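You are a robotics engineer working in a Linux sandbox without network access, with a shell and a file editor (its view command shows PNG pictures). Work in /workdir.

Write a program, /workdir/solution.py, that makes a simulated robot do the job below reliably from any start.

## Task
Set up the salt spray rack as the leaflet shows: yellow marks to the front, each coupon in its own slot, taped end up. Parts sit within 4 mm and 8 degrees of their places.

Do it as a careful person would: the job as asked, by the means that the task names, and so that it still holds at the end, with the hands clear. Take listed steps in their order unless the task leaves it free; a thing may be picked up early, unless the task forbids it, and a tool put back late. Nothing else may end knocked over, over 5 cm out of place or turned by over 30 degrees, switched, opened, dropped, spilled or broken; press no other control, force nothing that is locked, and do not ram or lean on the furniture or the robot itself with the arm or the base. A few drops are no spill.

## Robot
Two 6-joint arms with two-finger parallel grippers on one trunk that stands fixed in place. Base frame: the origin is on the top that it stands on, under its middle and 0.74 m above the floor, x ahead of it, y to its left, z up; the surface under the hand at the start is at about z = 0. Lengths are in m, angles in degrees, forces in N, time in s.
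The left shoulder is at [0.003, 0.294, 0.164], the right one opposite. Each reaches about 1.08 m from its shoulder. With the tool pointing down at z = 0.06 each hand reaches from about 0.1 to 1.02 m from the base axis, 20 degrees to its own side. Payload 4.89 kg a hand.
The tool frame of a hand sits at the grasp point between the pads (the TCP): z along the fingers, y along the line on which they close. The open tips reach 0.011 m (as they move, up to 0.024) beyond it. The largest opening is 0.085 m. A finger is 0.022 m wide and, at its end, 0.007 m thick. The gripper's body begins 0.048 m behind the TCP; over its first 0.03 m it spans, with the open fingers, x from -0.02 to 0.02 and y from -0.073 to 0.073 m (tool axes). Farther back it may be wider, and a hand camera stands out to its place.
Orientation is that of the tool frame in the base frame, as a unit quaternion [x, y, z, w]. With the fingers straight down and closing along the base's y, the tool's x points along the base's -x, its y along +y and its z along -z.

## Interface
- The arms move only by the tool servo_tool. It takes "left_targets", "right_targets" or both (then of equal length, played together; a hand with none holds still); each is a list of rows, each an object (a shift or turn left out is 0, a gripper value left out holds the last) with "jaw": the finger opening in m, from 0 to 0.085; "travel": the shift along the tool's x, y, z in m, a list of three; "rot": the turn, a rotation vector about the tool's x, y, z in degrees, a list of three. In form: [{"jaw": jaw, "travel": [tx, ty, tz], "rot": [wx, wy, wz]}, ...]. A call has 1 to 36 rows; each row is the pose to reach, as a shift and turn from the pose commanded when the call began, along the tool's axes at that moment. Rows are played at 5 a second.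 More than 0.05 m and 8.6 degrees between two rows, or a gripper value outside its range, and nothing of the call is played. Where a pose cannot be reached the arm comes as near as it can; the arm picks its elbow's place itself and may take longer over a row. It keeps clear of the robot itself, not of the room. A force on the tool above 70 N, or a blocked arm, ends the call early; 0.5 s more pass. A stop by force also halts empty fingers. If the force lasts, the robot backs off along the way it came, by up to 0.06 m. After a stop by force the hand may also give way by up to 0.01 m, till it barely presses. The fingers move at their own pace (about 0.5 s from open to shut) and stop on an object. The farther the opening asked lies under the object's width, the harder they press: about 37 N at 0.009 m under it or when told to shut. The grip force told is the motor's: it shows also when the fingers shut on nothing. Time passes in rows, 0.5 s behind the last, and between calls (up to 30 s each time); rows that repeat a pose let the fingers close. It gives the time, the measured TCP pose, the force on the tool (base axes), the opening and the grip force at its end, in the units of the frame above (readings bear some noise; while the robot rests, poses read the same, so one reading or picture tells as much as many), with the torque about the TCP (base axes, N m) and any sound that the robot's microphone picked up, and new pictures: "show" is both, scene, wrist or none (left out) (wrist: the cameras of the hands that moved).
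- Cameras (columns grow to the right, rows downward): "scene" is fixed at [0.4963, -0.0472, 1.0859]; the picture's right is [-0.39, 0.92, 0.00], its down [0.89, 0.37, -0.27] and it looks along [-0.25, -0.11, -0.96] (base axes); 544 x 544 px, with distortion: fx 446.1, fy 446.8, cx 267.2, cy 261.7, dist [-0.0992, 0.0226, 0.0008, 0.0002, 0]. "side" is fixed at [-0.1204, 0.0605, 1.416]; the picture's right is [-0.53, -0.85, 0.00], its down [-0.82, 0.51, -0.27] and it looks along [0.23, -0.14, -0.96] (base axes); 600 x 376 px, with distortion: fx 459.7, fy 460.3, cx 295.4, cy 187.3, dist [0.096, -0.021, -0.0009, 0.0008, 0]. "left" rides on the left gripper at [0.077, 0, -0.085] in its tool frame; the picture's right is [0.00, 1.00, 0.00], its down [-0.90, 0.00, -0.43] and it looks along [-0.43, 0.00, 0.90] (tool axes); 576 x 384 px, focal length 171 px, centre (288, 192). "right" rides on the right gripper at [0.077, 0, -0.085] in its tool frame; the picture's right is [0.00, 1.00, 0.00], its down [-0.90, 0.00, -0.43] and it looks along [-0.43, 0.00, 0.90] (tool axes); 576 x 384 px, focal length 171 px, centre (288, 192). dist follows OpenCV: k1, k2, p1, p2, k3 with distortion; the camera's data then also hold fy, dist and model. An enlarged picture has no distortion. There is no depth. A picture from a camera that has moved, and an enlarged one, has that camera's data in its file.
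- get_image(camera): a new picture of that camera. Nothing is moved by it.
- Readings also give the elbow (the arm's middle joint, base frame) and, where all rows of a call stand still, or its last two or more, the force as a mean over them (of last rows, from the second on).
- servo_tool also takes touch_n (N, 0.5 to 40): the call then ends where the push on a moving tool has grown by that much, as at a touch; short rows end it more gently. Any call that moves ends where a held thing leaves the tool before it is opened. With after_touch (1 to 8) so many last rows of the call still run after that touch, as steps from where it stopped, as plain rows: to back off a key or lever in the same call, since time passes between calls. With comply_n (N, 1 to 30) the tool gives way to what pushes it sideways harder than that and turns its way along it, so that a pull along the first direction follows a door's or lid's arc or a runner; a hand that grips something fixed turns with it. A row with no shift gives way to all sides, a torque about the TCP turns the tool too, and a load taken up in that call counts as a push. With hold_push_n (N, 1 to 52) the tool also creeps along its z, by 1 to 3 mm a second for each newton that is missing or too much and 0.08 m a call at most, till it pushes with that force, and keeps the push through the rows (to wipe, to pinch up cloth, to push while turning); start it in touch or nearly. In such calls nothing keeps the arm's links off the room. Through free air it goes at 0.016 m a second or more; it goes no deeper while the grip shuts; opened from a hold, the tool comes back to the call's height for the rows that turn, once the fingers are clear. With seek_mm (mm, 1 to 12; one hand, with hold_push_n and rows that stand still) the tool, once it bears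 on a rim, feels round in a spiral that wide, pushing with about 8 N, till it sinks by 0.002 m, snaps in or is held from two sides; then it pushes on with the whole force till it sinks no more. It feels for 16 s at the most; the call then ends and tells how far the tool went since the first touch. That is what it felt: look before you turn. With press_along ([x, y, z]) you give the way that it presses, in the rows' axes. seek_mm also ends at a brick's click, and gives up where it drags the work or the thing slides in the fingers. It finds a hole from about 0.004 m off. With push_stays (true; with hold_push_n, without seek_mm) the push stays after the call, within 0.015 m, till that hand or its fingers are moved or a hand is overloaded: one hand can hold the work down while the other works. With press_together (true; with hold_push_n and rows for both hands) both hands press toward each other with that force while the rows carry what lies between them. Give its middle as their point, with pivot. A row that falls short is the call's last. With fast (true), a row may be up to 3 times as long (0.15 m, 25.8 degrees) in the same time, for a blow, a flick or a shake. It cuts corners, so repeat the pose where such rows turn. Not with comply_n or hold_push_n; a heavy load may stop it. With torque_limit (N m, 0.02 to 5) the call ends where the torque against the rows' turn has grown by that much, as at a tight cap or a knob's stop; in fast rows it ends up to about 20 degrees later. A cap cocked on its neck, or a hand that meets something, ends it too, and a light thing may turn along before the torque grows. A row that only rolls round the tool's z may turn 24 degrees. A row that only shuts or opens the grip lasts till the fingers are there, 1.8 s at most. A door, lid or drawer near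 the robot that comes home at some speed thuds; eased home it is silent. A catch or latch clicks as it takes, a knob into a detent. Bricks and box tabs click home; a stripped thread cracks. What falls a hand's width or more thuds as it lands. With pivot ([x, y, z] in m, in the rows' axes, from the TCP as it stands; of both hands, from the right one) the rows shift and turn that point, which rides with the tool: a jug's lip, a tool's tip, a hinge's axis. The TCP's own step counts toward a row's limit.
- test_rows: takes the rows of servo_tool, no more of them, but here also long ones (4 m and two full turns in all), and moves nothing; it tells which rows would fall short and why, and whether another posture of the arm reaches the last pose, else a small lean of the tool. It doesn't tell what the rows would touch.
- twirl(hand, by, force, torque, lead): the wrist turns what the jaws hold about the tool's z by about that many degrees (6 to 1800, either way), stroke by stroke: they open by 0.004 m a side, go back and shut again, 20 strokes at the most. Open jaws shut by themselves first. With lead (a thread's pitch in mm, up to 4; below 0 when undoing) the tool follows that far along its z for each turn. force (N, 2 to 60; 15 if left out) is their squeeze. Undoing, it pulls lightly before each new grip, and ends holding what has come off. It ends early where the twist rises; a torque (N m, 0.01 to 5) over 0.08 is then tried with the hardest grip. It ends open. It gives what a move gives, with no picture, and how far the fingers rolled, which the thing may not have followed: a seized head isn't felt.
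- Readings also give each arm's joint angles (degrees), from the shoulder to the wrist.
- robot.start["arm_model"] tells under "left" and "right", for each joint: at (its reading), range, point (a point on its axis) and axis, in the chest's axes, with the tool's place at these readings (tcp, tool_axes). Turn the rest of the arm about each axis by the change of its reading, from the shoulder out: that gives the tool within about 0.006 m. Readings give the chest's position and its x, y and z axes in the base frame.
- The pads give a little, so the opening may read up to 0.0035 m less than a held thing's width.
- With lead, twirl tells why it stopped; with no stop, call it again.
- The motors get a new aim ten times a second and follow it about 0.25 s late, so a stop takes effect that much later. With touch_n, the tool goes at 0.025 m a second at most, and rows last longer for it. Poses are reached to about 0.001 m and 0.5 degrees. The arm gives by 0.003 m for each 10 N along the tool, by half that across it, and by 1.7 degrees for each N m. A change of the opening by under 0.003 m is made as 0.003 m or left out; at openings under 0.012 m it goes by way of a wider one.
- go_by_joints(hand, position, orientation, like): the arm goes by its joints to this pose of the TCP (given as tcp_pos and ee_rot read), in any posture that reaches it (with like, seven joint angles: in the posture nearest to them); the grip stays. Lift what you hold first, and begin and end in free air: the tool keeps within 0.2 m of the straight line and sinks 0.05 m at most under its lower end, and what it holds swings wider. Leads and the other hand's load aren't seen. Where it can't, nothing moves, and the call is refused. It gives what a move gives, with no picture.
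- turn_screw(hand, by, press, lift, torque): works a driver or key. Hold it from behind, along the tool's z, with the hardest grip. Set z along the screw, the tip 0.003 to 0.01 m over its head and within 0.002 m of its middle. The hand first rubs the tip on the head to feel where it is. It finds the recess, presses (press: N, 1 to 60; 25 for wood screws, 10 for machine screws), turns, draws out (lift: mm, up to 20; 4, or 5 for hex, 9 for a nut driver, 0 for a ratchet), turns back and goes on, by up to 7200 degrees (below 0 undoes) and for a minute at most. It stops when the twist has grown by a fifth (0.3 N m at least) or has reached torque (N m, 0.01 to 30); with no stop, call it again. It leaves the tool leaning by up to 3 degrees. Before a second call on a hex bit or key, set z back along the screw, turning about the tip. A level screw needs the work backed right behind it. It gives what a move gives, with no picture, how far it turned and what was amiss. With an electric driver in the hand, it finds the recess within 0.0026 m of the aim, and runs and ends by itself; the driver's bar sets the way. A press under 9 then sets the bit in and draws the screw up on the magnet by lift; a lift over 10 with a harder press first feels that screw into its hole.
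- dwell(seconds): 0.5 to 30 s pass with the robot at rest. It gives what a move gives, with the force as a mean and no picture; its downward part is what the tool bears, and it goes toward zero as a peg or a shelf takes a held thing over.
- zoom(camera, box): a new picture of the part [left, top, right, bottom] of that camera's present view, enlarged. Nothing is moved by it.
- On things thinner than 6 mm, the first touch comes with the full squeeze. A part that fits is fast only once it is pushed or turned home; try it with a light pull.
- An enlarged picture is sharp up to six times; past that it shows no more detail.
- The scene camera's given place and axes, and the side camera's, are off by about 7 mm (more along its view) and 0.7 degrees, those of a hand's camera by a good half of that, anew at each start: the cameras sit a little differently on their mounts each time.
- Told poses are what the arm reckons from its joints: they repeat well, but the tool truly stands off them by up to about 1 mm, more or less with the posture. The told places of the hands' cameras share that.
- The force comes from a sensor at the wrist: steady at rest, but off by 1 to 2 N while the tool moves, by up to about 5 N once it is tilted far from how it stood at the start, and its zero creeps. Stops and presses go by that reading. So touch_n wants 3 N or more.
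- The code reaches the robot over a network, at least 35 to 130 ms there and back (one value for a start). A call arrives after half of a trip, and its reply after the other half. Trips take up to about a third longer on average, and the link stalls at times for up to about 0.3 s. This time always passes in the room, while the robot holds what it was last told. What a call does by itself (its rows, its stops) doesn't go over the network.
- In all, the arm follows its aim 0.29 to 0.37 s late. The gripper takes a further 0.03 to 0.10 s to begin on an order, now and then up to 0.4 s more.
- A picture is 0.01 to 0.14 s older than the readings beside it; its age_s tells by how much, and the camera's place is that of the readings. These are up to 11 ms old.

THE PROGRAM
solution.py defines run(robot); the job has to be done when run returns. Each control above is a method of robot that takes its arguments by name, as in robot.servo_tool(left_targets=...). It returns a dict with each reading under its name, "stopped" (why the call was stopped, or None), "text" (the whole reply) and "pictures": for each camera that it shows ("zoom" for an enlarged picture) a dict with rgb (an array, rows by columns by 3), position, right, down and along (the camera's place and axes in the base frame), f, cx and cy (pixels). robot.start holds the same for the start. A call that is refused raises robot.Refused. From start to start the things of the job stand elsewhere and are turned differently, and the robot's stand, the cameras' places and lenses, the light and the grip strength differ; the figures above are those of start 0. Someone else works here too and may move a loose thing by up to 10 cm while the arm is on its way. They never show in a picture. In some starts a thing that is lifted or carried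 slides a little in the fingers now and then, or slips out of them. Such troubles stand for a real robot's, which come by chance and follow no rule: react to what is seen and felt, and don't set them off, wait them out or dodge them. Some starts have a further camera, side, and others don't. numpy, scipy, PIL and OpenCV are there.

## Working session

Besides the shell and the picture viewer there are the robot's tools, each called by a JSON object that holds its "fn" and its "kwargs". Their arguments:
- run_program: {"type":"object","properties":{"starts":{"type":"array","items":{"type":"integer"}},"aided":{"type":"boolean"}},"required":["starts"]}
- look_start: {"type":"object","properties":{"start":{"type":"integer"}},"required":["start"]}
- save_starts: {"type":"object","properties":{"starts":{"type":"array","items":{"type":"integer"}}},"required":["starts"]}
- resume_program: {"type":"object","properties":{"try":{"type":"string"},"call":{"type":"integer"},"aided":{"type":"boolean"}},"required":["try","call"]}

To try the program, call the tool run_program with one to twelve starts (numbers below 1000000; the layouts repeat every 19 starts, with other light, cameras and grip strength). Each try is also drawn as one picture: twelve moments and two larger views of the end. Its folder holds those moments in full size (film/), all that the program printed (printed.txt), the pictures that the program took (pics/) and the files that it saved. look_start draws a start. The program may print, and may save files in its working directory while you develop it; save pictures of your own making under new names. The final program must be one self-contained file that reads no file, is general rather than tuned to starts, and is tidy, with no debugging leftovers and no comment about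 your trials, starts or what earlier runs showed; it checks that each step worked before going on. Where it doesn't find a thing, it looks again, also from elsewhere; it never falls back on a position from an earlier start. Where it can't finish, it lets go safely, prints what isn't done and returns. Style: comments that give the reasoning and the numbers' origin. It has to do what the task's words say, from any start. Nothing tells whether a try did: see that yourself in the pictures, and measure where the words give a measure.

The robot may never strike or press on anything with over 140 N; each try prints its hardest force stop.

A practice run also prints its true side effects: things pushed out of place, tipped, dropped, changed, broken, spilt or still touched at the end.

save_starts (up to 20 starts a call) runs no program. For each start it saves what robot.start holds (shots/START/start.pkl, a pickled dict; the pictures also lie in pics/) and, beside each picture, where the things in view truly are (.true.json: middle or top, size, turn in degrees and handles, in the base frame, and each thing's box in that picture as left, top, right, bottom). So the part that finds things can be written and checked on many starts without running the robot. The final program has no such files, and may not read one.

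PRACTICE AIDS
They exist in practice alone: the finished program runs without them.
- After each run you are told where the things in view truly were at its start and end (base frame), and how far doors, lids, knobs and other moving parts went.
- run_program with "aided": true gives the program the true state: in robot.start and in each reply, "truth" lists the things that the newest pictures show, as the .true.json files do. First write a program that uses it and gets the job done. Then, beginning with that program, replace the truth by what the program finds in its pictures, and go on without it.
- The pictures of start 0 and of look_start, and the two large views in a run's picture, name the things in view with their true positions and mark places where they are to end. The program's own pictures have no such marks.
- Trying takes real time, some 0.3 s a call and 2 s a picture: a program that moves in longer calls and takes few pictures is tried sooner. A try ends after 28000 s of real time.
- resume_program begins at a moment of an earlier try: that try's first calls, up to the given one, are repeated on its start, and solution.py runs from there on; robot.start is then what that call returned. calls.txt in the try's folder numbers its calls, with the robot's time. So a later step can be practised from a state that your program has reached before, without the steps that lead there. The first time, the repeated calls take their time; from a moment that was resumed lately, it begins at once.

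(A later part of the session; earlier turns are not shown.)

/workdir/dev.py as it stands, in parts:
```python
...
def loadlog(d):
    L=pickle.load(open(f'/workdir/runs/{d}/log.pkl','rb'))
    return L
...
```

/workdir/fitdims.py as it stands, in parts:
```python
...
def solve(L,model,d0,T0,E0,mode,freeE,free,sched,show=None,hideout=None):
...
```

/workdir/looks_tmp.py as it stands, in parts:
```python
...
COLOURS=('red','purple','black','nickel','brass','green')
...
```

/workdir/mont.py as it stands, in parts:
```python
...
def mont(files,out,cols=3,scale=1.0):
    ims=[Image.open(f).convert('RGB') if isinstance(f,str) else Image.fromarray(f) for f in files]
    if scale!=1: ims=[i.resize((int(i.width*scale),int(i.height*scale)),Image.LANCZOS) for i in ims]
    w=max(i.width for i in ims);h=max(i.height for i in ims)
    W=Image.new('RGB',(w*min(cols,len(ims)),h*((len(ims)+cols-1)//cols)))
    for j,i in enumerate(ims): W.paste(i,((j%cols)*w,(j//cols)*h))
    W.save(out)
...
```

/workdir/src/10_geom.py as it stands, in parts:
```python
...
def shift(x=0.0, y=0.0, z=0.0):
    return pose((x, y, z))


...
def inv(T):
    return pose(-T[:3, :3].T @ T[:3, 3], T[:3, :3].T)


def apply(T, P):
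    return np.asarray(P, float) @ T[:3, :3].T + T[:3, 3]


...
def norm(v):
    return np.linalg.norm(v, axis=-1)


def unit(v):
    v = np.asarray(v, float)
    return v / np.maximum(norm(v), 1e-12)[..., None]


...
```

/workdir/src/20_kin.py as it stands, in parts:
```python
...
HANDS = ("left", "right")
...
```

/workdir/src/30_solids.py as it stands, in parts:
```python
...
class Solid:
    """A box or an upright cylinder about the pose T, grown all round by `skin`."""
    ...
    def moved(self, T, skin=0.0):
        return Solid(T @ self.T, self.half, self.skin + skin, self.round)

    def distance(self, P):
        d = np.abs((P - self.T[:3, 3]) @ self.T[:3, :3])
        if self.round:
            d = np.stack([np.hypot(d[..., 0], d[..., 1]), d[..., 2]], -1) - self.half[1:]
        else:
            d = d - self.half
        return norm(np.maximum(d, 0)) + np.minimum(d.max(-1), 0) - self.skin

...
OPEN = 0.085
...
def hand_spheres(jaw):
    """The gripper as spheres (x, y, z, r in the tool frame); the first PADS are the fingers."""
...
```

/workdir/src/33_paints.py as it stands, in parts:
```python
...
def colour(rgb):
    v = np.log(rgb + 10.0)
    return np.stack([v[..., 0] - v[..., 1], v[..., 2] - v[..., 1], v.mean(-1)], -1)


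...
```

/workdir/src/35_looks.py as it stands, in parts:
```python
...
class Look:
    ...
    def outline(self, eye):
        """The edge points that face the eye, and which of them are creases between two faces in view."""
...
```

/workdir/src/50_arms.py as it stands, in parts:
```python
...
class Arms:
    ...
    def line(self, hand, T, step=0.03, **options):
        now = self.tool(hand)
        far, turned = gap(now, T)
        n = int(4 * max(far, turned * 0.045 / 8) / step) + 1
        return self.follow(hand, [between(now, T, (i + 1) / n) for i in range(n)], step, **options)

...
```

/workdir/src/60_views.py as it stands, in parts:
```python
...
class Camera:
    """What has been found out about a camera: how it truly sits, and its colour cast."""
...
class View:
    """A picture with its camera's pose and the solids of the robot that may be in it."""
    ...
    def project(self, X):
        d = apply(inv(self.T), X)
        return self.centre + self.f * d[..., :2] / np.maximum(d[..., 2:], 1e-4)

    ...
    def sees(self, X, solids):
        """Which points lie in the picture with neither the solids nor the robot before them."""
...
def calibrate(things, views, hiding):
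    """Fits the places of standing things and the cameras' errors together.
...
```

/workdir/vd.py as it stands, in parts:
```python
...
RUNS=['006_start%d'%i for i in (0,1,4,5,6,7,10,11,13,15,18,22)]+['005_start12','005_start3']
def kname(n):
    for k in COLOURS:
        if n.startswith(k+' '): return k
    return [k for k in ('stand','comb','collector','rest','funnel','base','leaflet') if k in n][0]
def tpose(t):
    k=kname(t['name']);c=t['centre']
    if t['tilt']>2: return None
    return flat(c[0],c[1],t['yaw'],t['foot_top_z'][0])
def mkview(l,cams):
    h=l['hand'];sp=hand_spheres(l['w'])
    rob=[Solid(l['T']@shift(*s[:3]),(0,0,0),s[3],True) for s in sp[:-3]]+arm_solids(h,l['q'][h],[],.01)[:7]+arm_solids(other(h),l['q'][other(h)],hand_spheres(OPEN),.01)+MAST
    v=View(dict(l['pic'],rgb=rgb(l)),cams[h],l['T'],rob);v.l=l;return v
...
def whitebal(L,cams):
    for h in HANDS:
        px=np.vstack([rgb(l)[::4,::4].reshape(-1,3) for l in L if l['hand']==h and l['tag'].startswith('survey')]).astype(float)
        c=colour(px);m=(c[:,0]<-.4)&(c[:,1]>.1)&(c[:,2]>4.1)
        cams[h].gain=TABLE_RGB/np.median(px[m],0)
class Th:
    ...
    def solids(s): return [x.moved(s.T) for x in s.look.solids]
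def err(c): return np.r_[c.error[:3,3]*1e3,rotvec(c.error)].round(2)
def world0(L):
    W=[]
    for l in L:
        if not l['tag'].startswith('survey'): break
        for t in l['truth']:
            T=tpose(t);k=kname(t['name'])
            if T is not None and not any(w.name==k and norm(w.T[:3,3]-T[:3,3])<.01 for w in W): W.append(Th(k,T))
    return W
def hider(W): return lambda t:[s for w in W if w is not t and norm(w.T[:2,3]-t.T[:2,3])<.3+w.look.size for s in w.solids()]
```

View /workdir/v/a.png

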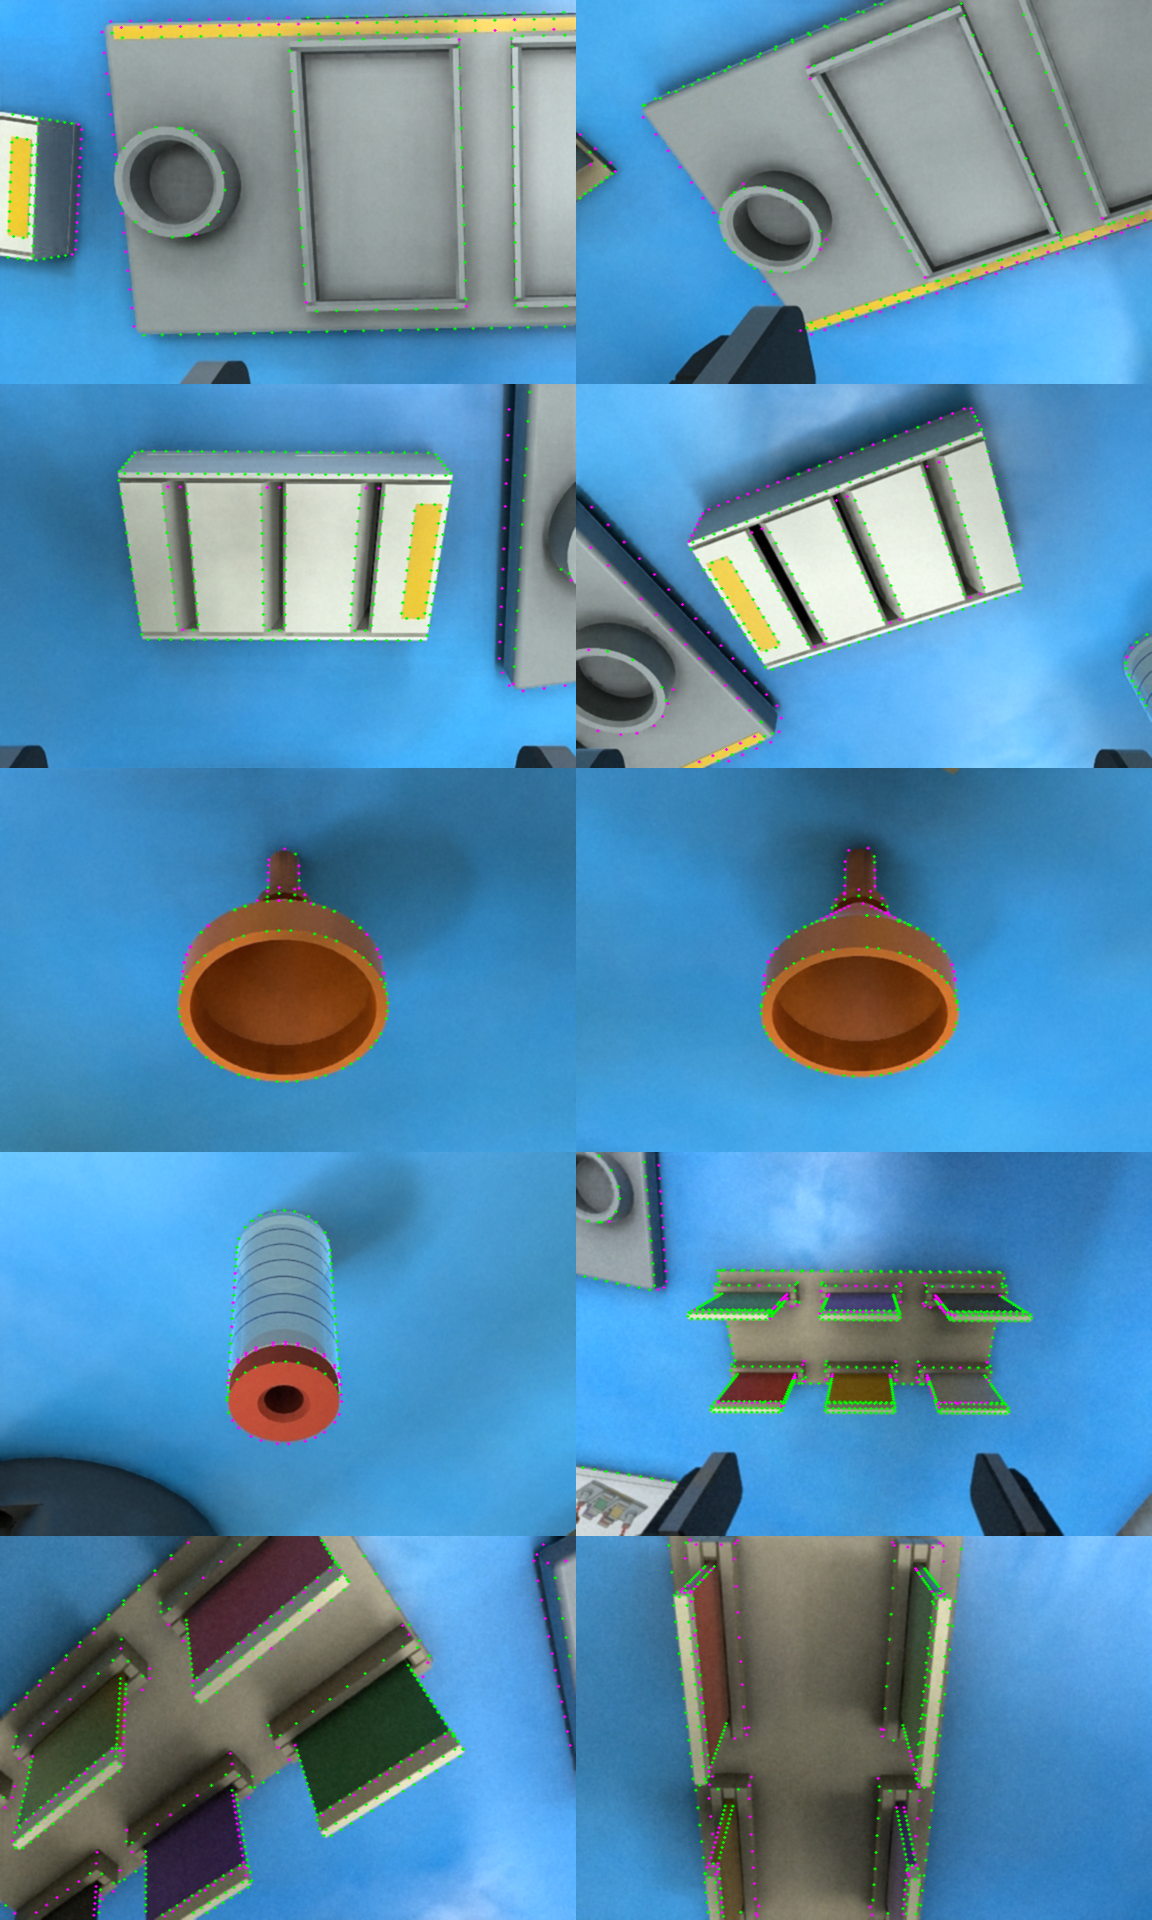

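```bash
cd /workdir && cat > t3.py <<'EOF'
from vd import *
# calibrate every logged run against its own pictures; keep fitted poses per picture
def job(r):
    L=loadlog(r);cams={h:Camera() for h in HANDS};whitebal(L,cams)
    things={};per=[]
    base={(w.name,)+tuple(w.T[:3,3].round(3)):w for w in world0(L)};things.update(base);cur=dict(base)
    idx=[]
    for i,l in enumerate(L):
        tag=l['tag'].split(':')[0]
        if tag in('drop','fallen'): break
        if tag=='placed' or tag=='grip':
            if tag=='grip':
                k=min([k for k in cur if k[0]==l['tag'].split(':')[1]],key=lambda k:norm(np.array(k[1:3])-l['T'][:2,3]));del cur[k]
        if tag in('survey','surveywide','wide','hover','near'):
            seen=[]
            for t in l['truth']:
                T=tpose(t)
                if T is None: continue
                k=(kname(t['name']),)+tuple(T[:3,3].round(3))
                k=[c for c in cur if c[0]==k[0] and norm(np.array(c[1:])-k[1:])<.0021]
                if k: seen.append(k[0])
            idx.append(i);per.append(seen)
    V=[mkview(L[i],cams) for i in idx];W=list(things.values());T0=[w.T.copy() for w in W]
    see={id(v):[things[k] for k in s] for v,s in zip(V,per)}
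    global Edges
    E0=Edges
    class E1(E0):
        def __init__(s,view,look,T,solids,reach):
            if not any(w.T is T for w in see[id(view)]): s.X=[];return
            E0.__init__(s,view,look,T,[x for w in see[id(view)] if w.T is not T for x in w.solids()],reach)
    Edges=E1;calibrate(W,V,lambda t:[]);Edges=E0
    d=np.array([(w.T[:2,3]-T[:2,3])*1e3 for w,T in zip(W,T0) if w.name!='leaflet'])
    print(r,len(V),[err(c) for c in cams.values()],'dev',d.mean(0).round(2),np.abs(d).max(0).round(1),[(apply(inv(T),w.T[:3,3])[:2]*1e3).round(1) for w,T in zip(W,T0) if w.name=='leaflet'],flush=True)
    pickle.dump(dict(cams={h:(c.error,c.gain) for h,c in cams.items()},idx=idx,see=[[(w.name,w.T) for w in see[id(v)]] for v in V]),open(f'runs/{r}/cal.pkl','wb'))
from multiprocessing import Pool
cv2.setNumThreads(1)
with Pool(2) as p: p.map(job,RUNS,1)
EOF
export OMP_NUM_THREADS=1 OPENBLAS_NUM_THREADS=1; time python3 t3.py
```

```text
006_start0 51 [array([-3.05,  0.28,  0.73, -0.13, -0.09, -0.05]), array([ 4.6 ,  2.36, -3.94,  0.01,  0.11, -0.37])] dev [-0.25  0.32] [0.9 0.8] [array([-0.9,  0.6])]
006_start1 51 [array([ 1.02, -4.84,  0.35,  0.28, -0.06,  0.32]), array([ 0.5 , -1.05, -2.68, -0.05,  0.43,  0.31])] dev [-0.18  0.01] [0.7 1.2] [array([0.2, 0.1])]
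006_start4 53 [array([ 3.26, -4.01, -4.24, -0.15, -0.3 , -0.28]), array([-0.71, -3.56,  5.61, -0.15, -0.08,  0.46])] dev [-0.11 -0.03] [0.7 1.6] [array([ 0.2, -0.1])]
006_start5 52 [array([-0.48,  1.39,  4.05, -0.01,  0.03, -0.05]), array([ 1.38,  1.87, -0.62, -0.17,  0.07,  0.05])] dev [-0.69 -0.37] [1.3 1.1] [array([-0.5,  0.3])]
006_start7 22 [array([ 0.47, -2.07, -2.23,  0.06,  0.23, -0.23]), array([-5.39,  2.42,  1.46,  0.1 , -0.29,  0.22])] dev [-0.34 -0.06] [0.9 1.3] [array([ 0.2, -1. ])]
006_start6 22 [array([-2.22, -4.59,  4.52, -0.19, -0.24,  0.36]), array([-6.51, -2.  ,  4.54, -0.07, -0.  ,  0.08])] dev [-0.68 -0.62] [1.2 2. ] [array([ 0.6, -0.1])]
006_start10 31 [array([ 1.4 , -0.61,  0.72, -0.05,  0.31,  0.14]), array([ 1.04,  3.7 ,  0.74,  0.12,  0.13, -0.29])] dev [-0.57 -0.69] [1.3 1.4] [array([ 0.4, -0.1])]
006_start13 18 [array([-2.72, -0.57, -4.56, -0.07,  0.34, -0.14]), array([ 2.35,  4.22, -7.11,  0.52,  0.42,  0.14])] dev [-0.54 -0.19] [2.1 1.7] [array([0.7, 0. ])]
006_start11 52 [array([ 0.69,  1.46, -4.23, -0.07,  0.02, -0.35]), array([-1.92, -2.39, -2.49,  0.21, -0.48, -0.04])] dev [0.06 0.24] [0.8 0.7] [array([-0.6,  0.8])]
006_start15 43 [array([1.51, 2.71, 8.21, 0.67, 0.01, 0.38]), array([-0.05, -1.32, -5.37, -0.07,  0.07,  0.05])] dev [ 0.16 -0.05] [0.8 1.1] [array([0.8, 0.3])]
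006_start18 52 [array([-1.3 ,  1.34, -2.82, -0.1 ,  0.44, -0.16]), array([ 2.5 ,  3.83, -0.37,  0.11, -0.31, -0.41])] dev [ 0.14 -0.46] [0.7 0.9] [array([-0.1,  0.3])]
006_start22 19 [array([ 3.57, -2.84, 10.61, -0.16,  0.1 ,  0.02]), array([-1.83,  2.72,  0.78, -0.05,  0.29,  0.13])] dev [-0.72 -0.92] [1.3 2.1] [array([ 0.1, -0.1])]
005_start12 40 [array([ 2.6 , -0.45, -4.94,  0.06,  0.29, -0.35]), array([ 0.28,  4.54,  9.42, -0.2 ,  0.35, -0.15])] dev [ 0.63 -0.2 ] [1.6 1.5] [array([0.3, 1.6])]
005_start3 42 [array([ 0.03, -2.24,  6.09, -0.28, -0.22, -0.51]), array([-1.85,  3.2 ,  0.06, -0.2 , -0.13, -0.32])] dev [0.51 0.45] [1.1 1.3] [array([-0.6,  1.5])]
real	1m31.075s
user	2m10.202s
sys	0m2.073s
```

```bash
cd /workdir && cat >> vd.py <<'EOF'
def calibrated(r):
    L=loadlog(r);c=pickle.load(open(f'runs/{r}/cal.pkl','rb'));cams={h:Camera() for h in HANDS}
    for h in HANDS: cams[h].error,cams[h].gain=c['cams'][h]
    return L,cams,c
EOF
cat > t4.py <<'EOF'
from vd import *
D={p:[] for p in PAINT_NAMES};rng=np.random.default_rng(0)
for r in RUNS:
    L,cams,c=calibrated(r)
    for i,see in zip(c['idx'],c['see']):
        v=mkview(L[i],cams);W=[Th(*s) for s in see];H=hider(W)
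        for w in W:
            lk=w.look;X=apply(w.T,lk.spot);N=lk.spot_normal@w.T[:3,:3].T
            fac=np.sum(N*unit(v.T[:3,3]-X),1);ok=(fac>.15)&v.sees(X,H(w)+[s.moved(w.T) for s in lk.solids])
            if not ok.any(): continue
            uv=v.project(X);ii,_,_=lk.outline(apply(inv(w.T),v.T[:3,3]));e=v.project(apply(w.T,lk.rim[ii]))
            ok&=norm(uv[:,None]-e[None]).min(1)>3
            ok&=v.f/norm(X-v.T[:3,3])>(300 if lk.size>.1 else 900)
            for p,cc,n in zip(lk.spot_paint[ok],colour(v.at(v.rgb,uv[ok])),N[ok,2]): D[PAINT_NAMES[p]].append((*cc,n))
        if 'survey' in L[i]['tag']:
            X=np.column_stack([rng.uniform(0,.6,300),rng.uniform(-.5,.5,300),np.zeros(300)]);ok=v.sees(X,[s.moved(np.eye(4),.02) for w in W for s in w.solids()])
            D['table']+=[(*cc,1) for cc in colour(v.at(v.rgb,v.project(X[ok])))]
D={k:np.array(v) for k,v in D.items()};pickle.dump(D,open('paints.pkl','wb'))
ims=[]
for k,d in D.items():
    im=np.full((300,460,3),255,'u1')
    for j in range(2): cv2.rectangle(im,(j*260,0),(j*260+259,299),(200,200,200))
    cv2.line(im,(130,0),(130,299),(200,200,200));cv2.line(im,(0,110),(259,110),(200,200,200))
    for a,b,l,n in d[rng.permutation(len(d))[:3000]]:
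        g=l-(a+b)/3;col=tuple(float(x) for x in np.clip(np.exp([g+a,g,g+b])-10,0,255)*.9)
        cv2.circle(im,(int(130+a*100),int(110-b*100)),1,col,-1);cv2.circle(im,(int(260+(l-3)*75),int(110-b*100)),1,col,-1)
    cv2.putText(im,f'{k} {len(d)}',(4,290),0,.6,(0,0,0));ims.append(im)
mont(ims,'v/a.png',4,.95)
EOF
time python3 t4.py
```

```text
real	0m37.989s
user	0m30.102s
sys	0m0.315s
```

View /workdir/v/a.png

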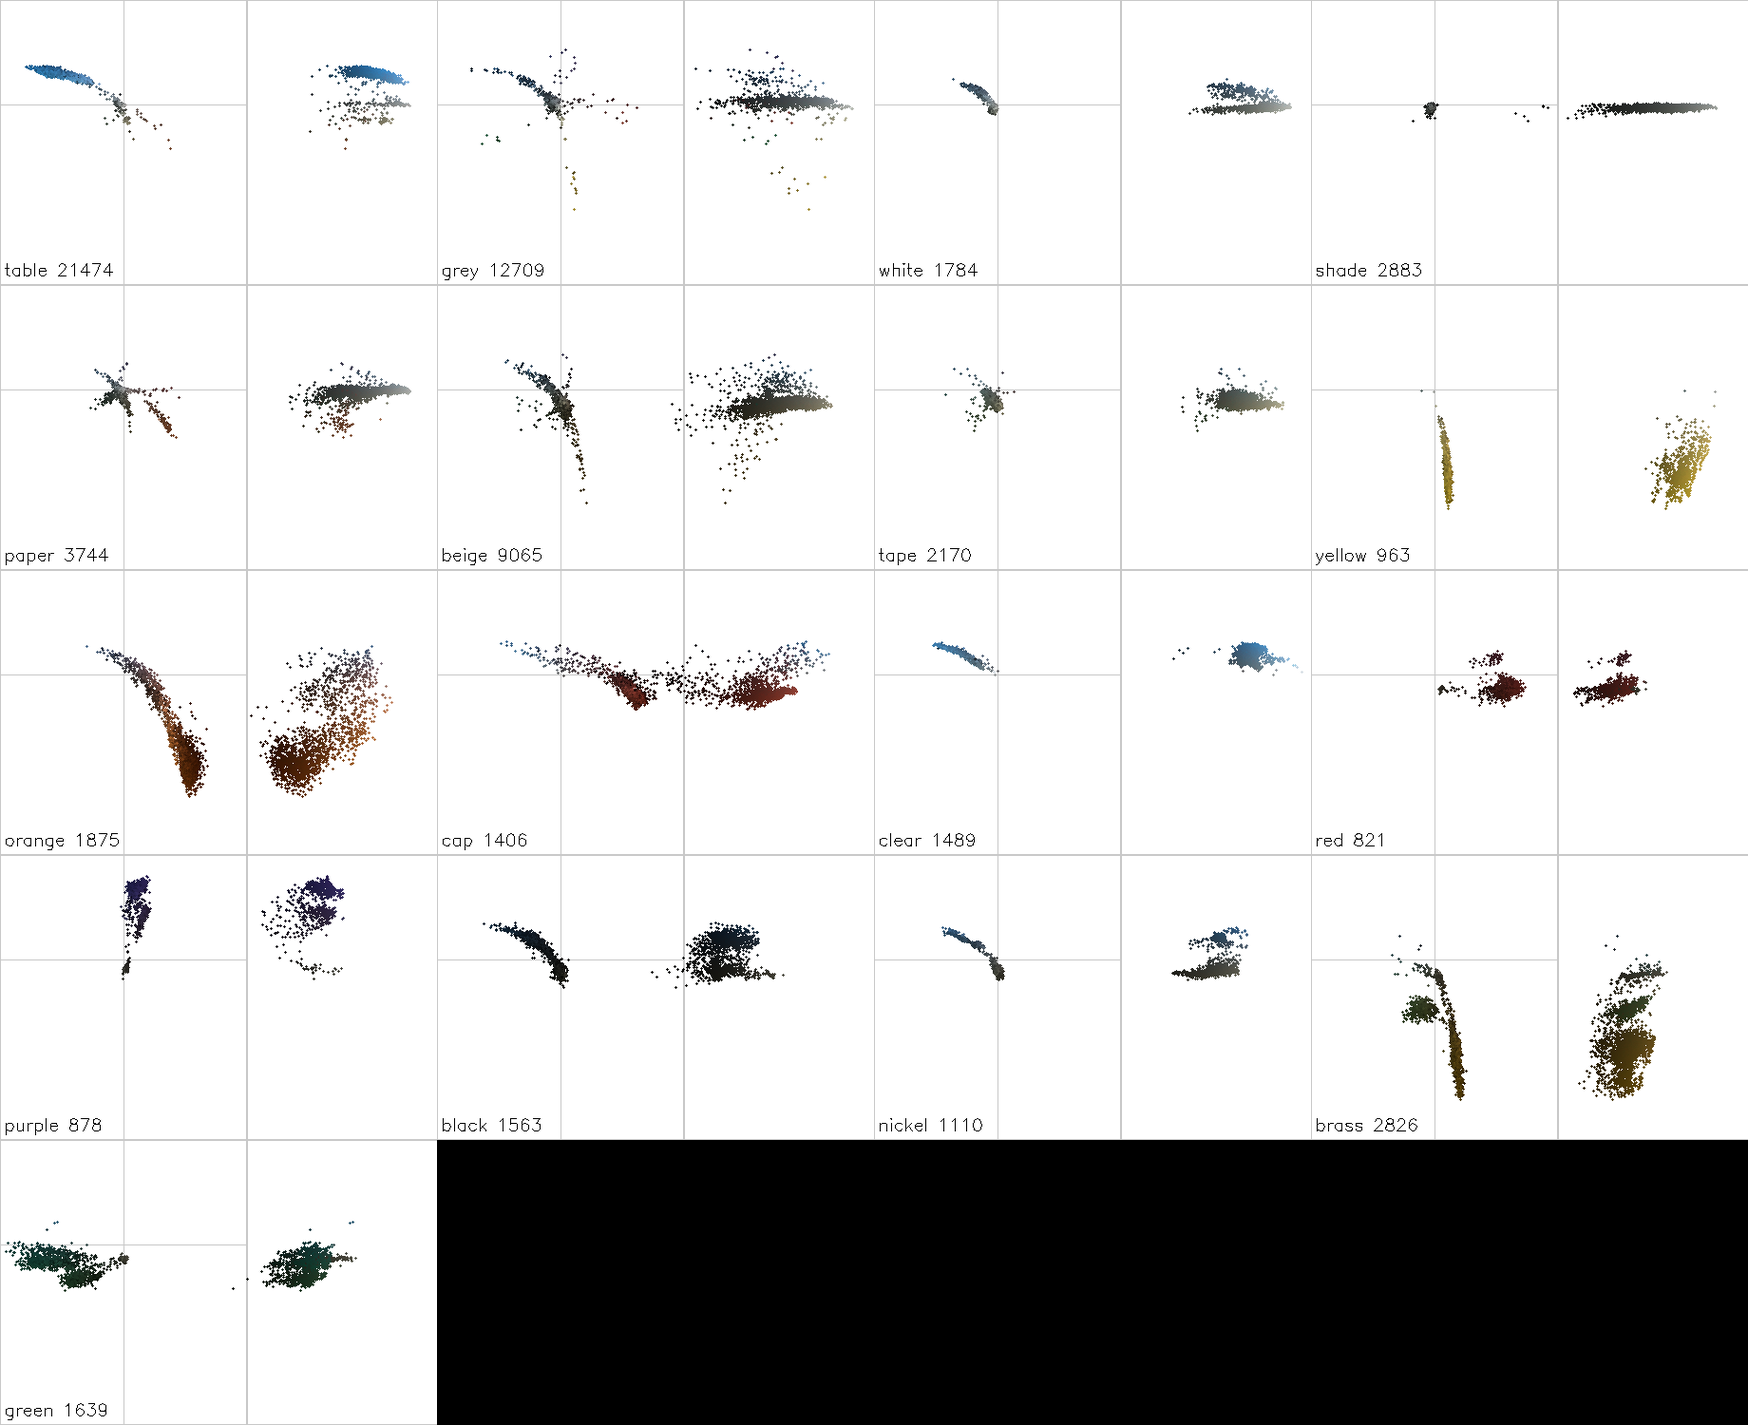

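```bash
cd /workdir && cat > t5.py <<'EOF'
from vd import *
D=pickle.load(open('paints.pkl','rb'));rng=np.random.default_rng(1)
for k,d in D.items():
    x=d[rng.permutation(len(d))[:4000],:3];K=3 if k in('brass','orange') else 2;best=None
    for tr in range(8):
        m=x[rng.choice(len(x),K)];s=np.tile([.2,.2,.5],(K,1));w=np.ones(K)/K
        for it in range(60):
            p=w*np.exp(-.5*(((x[:,None]-m)/s)**2).sum(-1))/s.prod(1)/15.7;t=p.sum(1)+.02;r=p/t[:,None]
            w=r.mean(0)+1e-9;m=(r.T@x)/(r.sum(0)[:,None]+1e-9);s=np.sqrt(np.einsum('nk,nkd->kd',r,(x[:,None]-m)**2)/(r.sum(0)[:,None]+1e-9)+[.03**2,.03**2,.12**2])
        if best is None or np.log(t).sum()>best[0]: best=(np.log(t).sum(),w,m,s)
    print(k,[(round(w,2),m.round(2).tolist(),s.round(2).tolist()) for w,m,s in zip(*best[1:])])
EOF
python3 t5.py | sed 's/np.float64//g'
cat > t6.py <<'EOF'
from vd import *
# least-squares sizes of the blocks from edge residuals
acc={}
def add(v,w,sol):
    lk=w.look;e=Edges(v,lk,w.T,sol,.002)
    if not len(e.X): return
    P=apply(inv(w.T),e.X);g=e.rate@w.T[:3,:3]
    k=np.argmax(e.merit*np.exp(-.5*(e.offset/np.hypot(.001*e.scale,1)[:,None])**2),1);n=np.arange(len(k));o=e.offset[n,k];m=e.merit[n,k]
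    ok=(m>.2)&(np.abs(o)<.002*e.scale+1)&(e.scale>(900 if lk.size<.1 else 500))
    for bi,b in enumerate(lk.blocks):
        c=(b.low.mean(0)+b.top.mean(0))/2;R=b.solid.T[:3,:3];q=(P-c)@R;h=b.solid.half;gg=g@R
        t=(q[:,2]/h[2]+1)/2 if h[2]>0 else np.ones(len(q))
        if b.solid.round:
            r=np.hypot(*q[:,:2].T);r0,r1=norm(b.low[0,:2]-c[:2]),norm(b.top[0,:2]-c[:2]);on=(np.abs(r-(r0+t*(r1-r0)))<1e-4)&(t>-1e-6)&(t<1+1e-6)
            gr=np.sum(gg[:,:2]*unit(q[:,:2]),1);J=np.column_stack([gr*(1-t),gr*t,gg[:,2]*(1-t),gg[:,2]*t]);names='r0 r1 z0 z1'
        else:
            on=np.abs(b.solid.distance(P))<1e-6;on&=(np.abs(np.abs(q)-h)<1e-6).sum(1)>=2
            tx,ty=(q[:,0]/h[0]+1)/2,(q[:,1]/h[1]+1)/2
            J=np.column_stack([gg[:,0]*(1-tx),gg[:,0]*tx,gg[:,1]*(1-ty),gg[:,1]*ty,gg[:,2]*(1-t),gg[:,2]*t]);names='x0 x1 y0 y1 z0 z1'
        s=on&ok
        if s.any(): acc.setdefault(('coupon' if w.name in COLOURS else w.name,bi,names),[]).append(np.column_stack([J[s],o[s]*1e3])/e.scale[s,None])
for r in RUNS:
    L,cams,c=calibrated(r)
    for i,see in zip(c['idx'],c['see']):
        v=mkview(L[i],cams);W=[Th(*s) for s in see];H=hider(W)
        for w in W:
            if w.look.size<.1 and not L[i]['tag'].startswith(('hover','near')): continue
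            add(v,w,H(w))
L=pickle.load(open('runs/003_start12/e1.pkl','rb'));W,E=pickle.load(open('e1fit.pkl','rb'));W=[Th(*w) for w in W];cams={h:Camera() for h in HANDS}
for c,e in zip(cams.values(),E): c.gain=TABLE_RGB/[44,102,135];c.error=e
for l in L[:47]:
    v=View(l['pic'],cams[l['hand']],l['T'],[Solid(l['T']@shift(*s[:3]),(0,0,0),s[3],True) for s in hand_spheres(OPEN)[:-3]])
    for w in W:
        for _ in range(3): add(v,w,hider(W)(w))
for k in sorted(acc):
    A=np.vstack(acc[k]);J,o=A[:,:-1],A[:,-1];x=np.zeros(J.shape[1])
    for _ in range(20):
        w=1/(1+((o-J@x)/.4)**2);x=np.linalg.solve((J.T*w)@J+3*np.eye(len(x)),(J.T*w)@o)
    print(k[:2],len(o),' '.join(f'{n}{d:+.2f}' for n,d in zip(k[2].split(),x)),'mad',np.median(np.abs(o)).round(2),np.median(np.abs(o-J@x)).round(2))
EOF
python3 t6.py
```

```text
table [((0.79), [-0.75, 0.34, 4.74], [0.08, 0.04, 0.17]), ((0.14), [-0.52, 0.29, 4.94], [0.09, 0.04, 0.17])]
grey [((0.09), [-0.09, 0.03, 3.98], [0.05, 0.06, 0.29]), ((0.86), [-0.07, 0.03, 4.78], [0.04, 0.04, 0.24])]
white [((0.84), [-0.04, -0.03, 4.99], [0.04, 0.04, 0.25]), ((0.16), [-0.2, 0.14, 4.67], [0.07, 0.05, 0.23])]
shade [((0.01), [-0.04, -0.06, 3.5], [0.04, 0.05, 0.36]), ((0.98), [-0.04, -0.03, 4.51], [0.03, 0.03, 0.33])]
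paper [((0.85), [-0.03, -0.01, 4.95], [0.04, 0.04, 0.27]), ((0.11), [-0.05, -0.06, 4.27], [0.08, 0.07, 0.24])]
beige [((0.91), [0.03, -0.16, 4.39], [0.04, 0.05, 0.34]), ((0.06), [-0.14, 0.04, 4.3], [0.09, 0.07, 0.26])]
tape [((0.6), [-0.01, -0.15, 4.76], [0.04, 0.04, 0.22]), ((0.39), [-0.07, -0.09, 4.63], [0.05, 0.05, 0.18])]
yellow [((0.18), [0.12, -0.59, 4.91], [0.04, 0.12, 0.19]), ((0.81), [0.14, -0.89, 4.72], [0.04, 0.13, 0.18])]
orange [((0.57), [0.68, -0.93, 3.7], [0.06, 0.13, 0.23]), ((0.22), [0.26, -0.11, 4.34], [0.12, 0.15, 0.32]), ((0.18), [0.53, -0.62, 4.3], [0.06, 0.13, 0.29])]
cap [((0.17), [0.64, -0.07, 3.69], [0.14, 0.08, 0.52]), ((0.72), [0.76, -0.22, 4.1], [0.06, 0.06, 0.25])]
clear [((0.3), [-0.25, 0.14, 4.83], [0.06, 0.05, 0.19]), ((0.7), [-0.42, 0.24, 4.83], [0.09, 0.05, 0.15])]
red [((0.17), [0.43, -0.02, 3.84], [0.25, 0.17, 0.24]), ((0.81), [0.74, -0.15, 3.8], [0.09, 0.06, 0.21])]
purple [((0.42), [0.18, 0.47, 3.94], [0.06, 0.09, 0.24]), ((0.52), [0.14, 0.74, 4.07], [0.06, 0.06, 0.18])]
black [((0.53), [-0.29, 0.2, 3.6], [0.1, 0.07, 0.23]), ((0.45), [-0.02, -0.1, 3.53], [0.05, 0.08, 0.27])]
nickel [((0.22), [-0.35, 0.21, 4.41], [0.11, 0.06, 0.19]), ((0.77), [0.0, -0.12, 4.31], [0.04, 0.05, 0.22])]
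brass [((0.72), [0.23, -0.99, 3.96], [0.04, 0.18, 0.21]), ((0.18), [-0.12, -0.53, 3.99], [0.09, 0.06, 0.18]), ((0.08), [0.02, -0.18, 4.13], [0.07, 0.06, 0.22])]
green [((0.58), [-0.78, -0.16, 3.87], [0.17, 0.07, 0.2]), ((0.35), [-0.47, -0.34, 3.78], [0.1, 0.06, 0.22])]
('base', 0) 19866 x0+0.54 x1-0.45 y0+1.21 y1-0.24 z0-1.27 z1-1.00 mad 0.98 0.38
('base', 1) 5814 x0-0.08 x1+0.04 y0+0.04 y1+0.32 z0+0.00 z1-0.05 mad 0.33 0.31
('base', 2) 2932 r0-0.49 r1+0.07 z0+0.00 z1+0.14 mad 0.3 0.28
('base', 3) 5789 x0-0.04 x1+0.18 y0+0.04 y1+0.30 z0+0.00 z1-0.01 mad 0.35 0.31
('base', 4) 2648 r0-0.32 r1+0.08 z0+0.00 z1+0.15 mad 0.29 0.28
('base', 5) 10031 x0+0.59 x1-0.49 y0-0.84 y1+0.77 z0+0.00 z1+0.41 mad 1.0 0.26
('collector', 0) 2598 r0+0.06 r1-0.15 z0+0.48 z1+0.92 mad 0.24 0.21
('collector', 1) 1709 r0-0.45 r1-0.36 z0+0.29 z1-0.66 mad 0.49 0.2
('comb', 0) 8419 x0-0.07 x1+0.07 y0+0.02 y1+0.07 z0+0.40 z1-0.10 mad 0.13 0.13
('comb', 1) 2142 x0-0.00 x1+0.02 y0-0.11 y1-0.05 z0+0.00 z1+0.34 mad 0.15 0.12
('comb', 2) 2224 x0-0.57 x1+0.61 y0+0.04 y1-0.10 z0+0.00 z1+0.07 mad 0.13 0.11
('comb', 3) 2020 x0-0.62 x1+0.58 y0+0.06 y1-0.07 z0+0.00 z1+0.05 mad 0.12 0.11
('comb', 4) 2031 x0-0.66 x1+0.57 y0+0.15 y1+0.03 z0+0.00 z1-0.09 mad 0.13 0.12
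('coupon', 0) 17392 x0+0.15 x1-0.13 y0+0.20 y1-0.12 z0+1.24 z1-1.60 mad 0.36 0.2
('coupon', 1) 17757 x0+0.06 x1-0.04 y0+0.04 y1-0.04 z0+0.26 z1-0.10 mad 0.19 0.17
('funnel', 0) 3796 r0-0.01 r1+0.08 z0-0.06 z1+0.05 mad 0.14 0.13
('funnel', 1) 1897 r0+0.27 r1+0.03 z0-0.18 z1+0.05 mad 0.16 0.16
('funnel', 2) 192 r0+0.01 r1+0.00 z0-0.69 z1-0.00 mad 0.26 0.2
('funnel', 3) 255 r0-0.26 r1+0.06 z0+0.80 z1+0.00 mad 0.37 0.23
('leaflet', 0) 3487 x0-0.53 x1+0.39 y0-0.40 y1-0.63 z0+0.44 z1-0.00 mad 0.38 0.34
('rest', 0) 1235 x0+0.02 x1-0.19 y0-0.04 y1-0.10 z0+0.48 z1-0.03 mad 0.2 0.14
('stand', 0) 11009 x0-0.38 x1+0.32 y0-0.23 y1+0.21 z0+1.40 z1-1.08 mad 0.32 0.25
('stand', 1) 2281 x0-0.42 x1-0.04 y0+0.65 y1-0.89 z0+0.00 z1-0.39 mad 0.71 0.27
('stand', 2) 2247 x0-0.36 x1+0.02 y0+0.75 y1-0.69 z0-0.00 z1-0.14 mad 0.64 0.28
('stand', 3) 3254 x0-0.24 x1+0.17 y0+0.63 y1-0.86 z0+0.00 z1-0.13 mad 0.68 0.25
('stand', 4) 2514 x0-0.20 x1+0.15 y0+0.75 y1-0.74 z0-0.00 z1-0.20 mad 0.6 0.31
('stand', 5) 2915 x0-0.09 x1+0.32 y0+0.63 y1-0.88 z0+0.00 z1-0.19 mad 0.68 0.3
('stand', 6) 3165 x0-0.08 x1+0.30 y0+0.77 y1-0.64 z0-0.00 z1-0.08 mad 0.67 0.27
```

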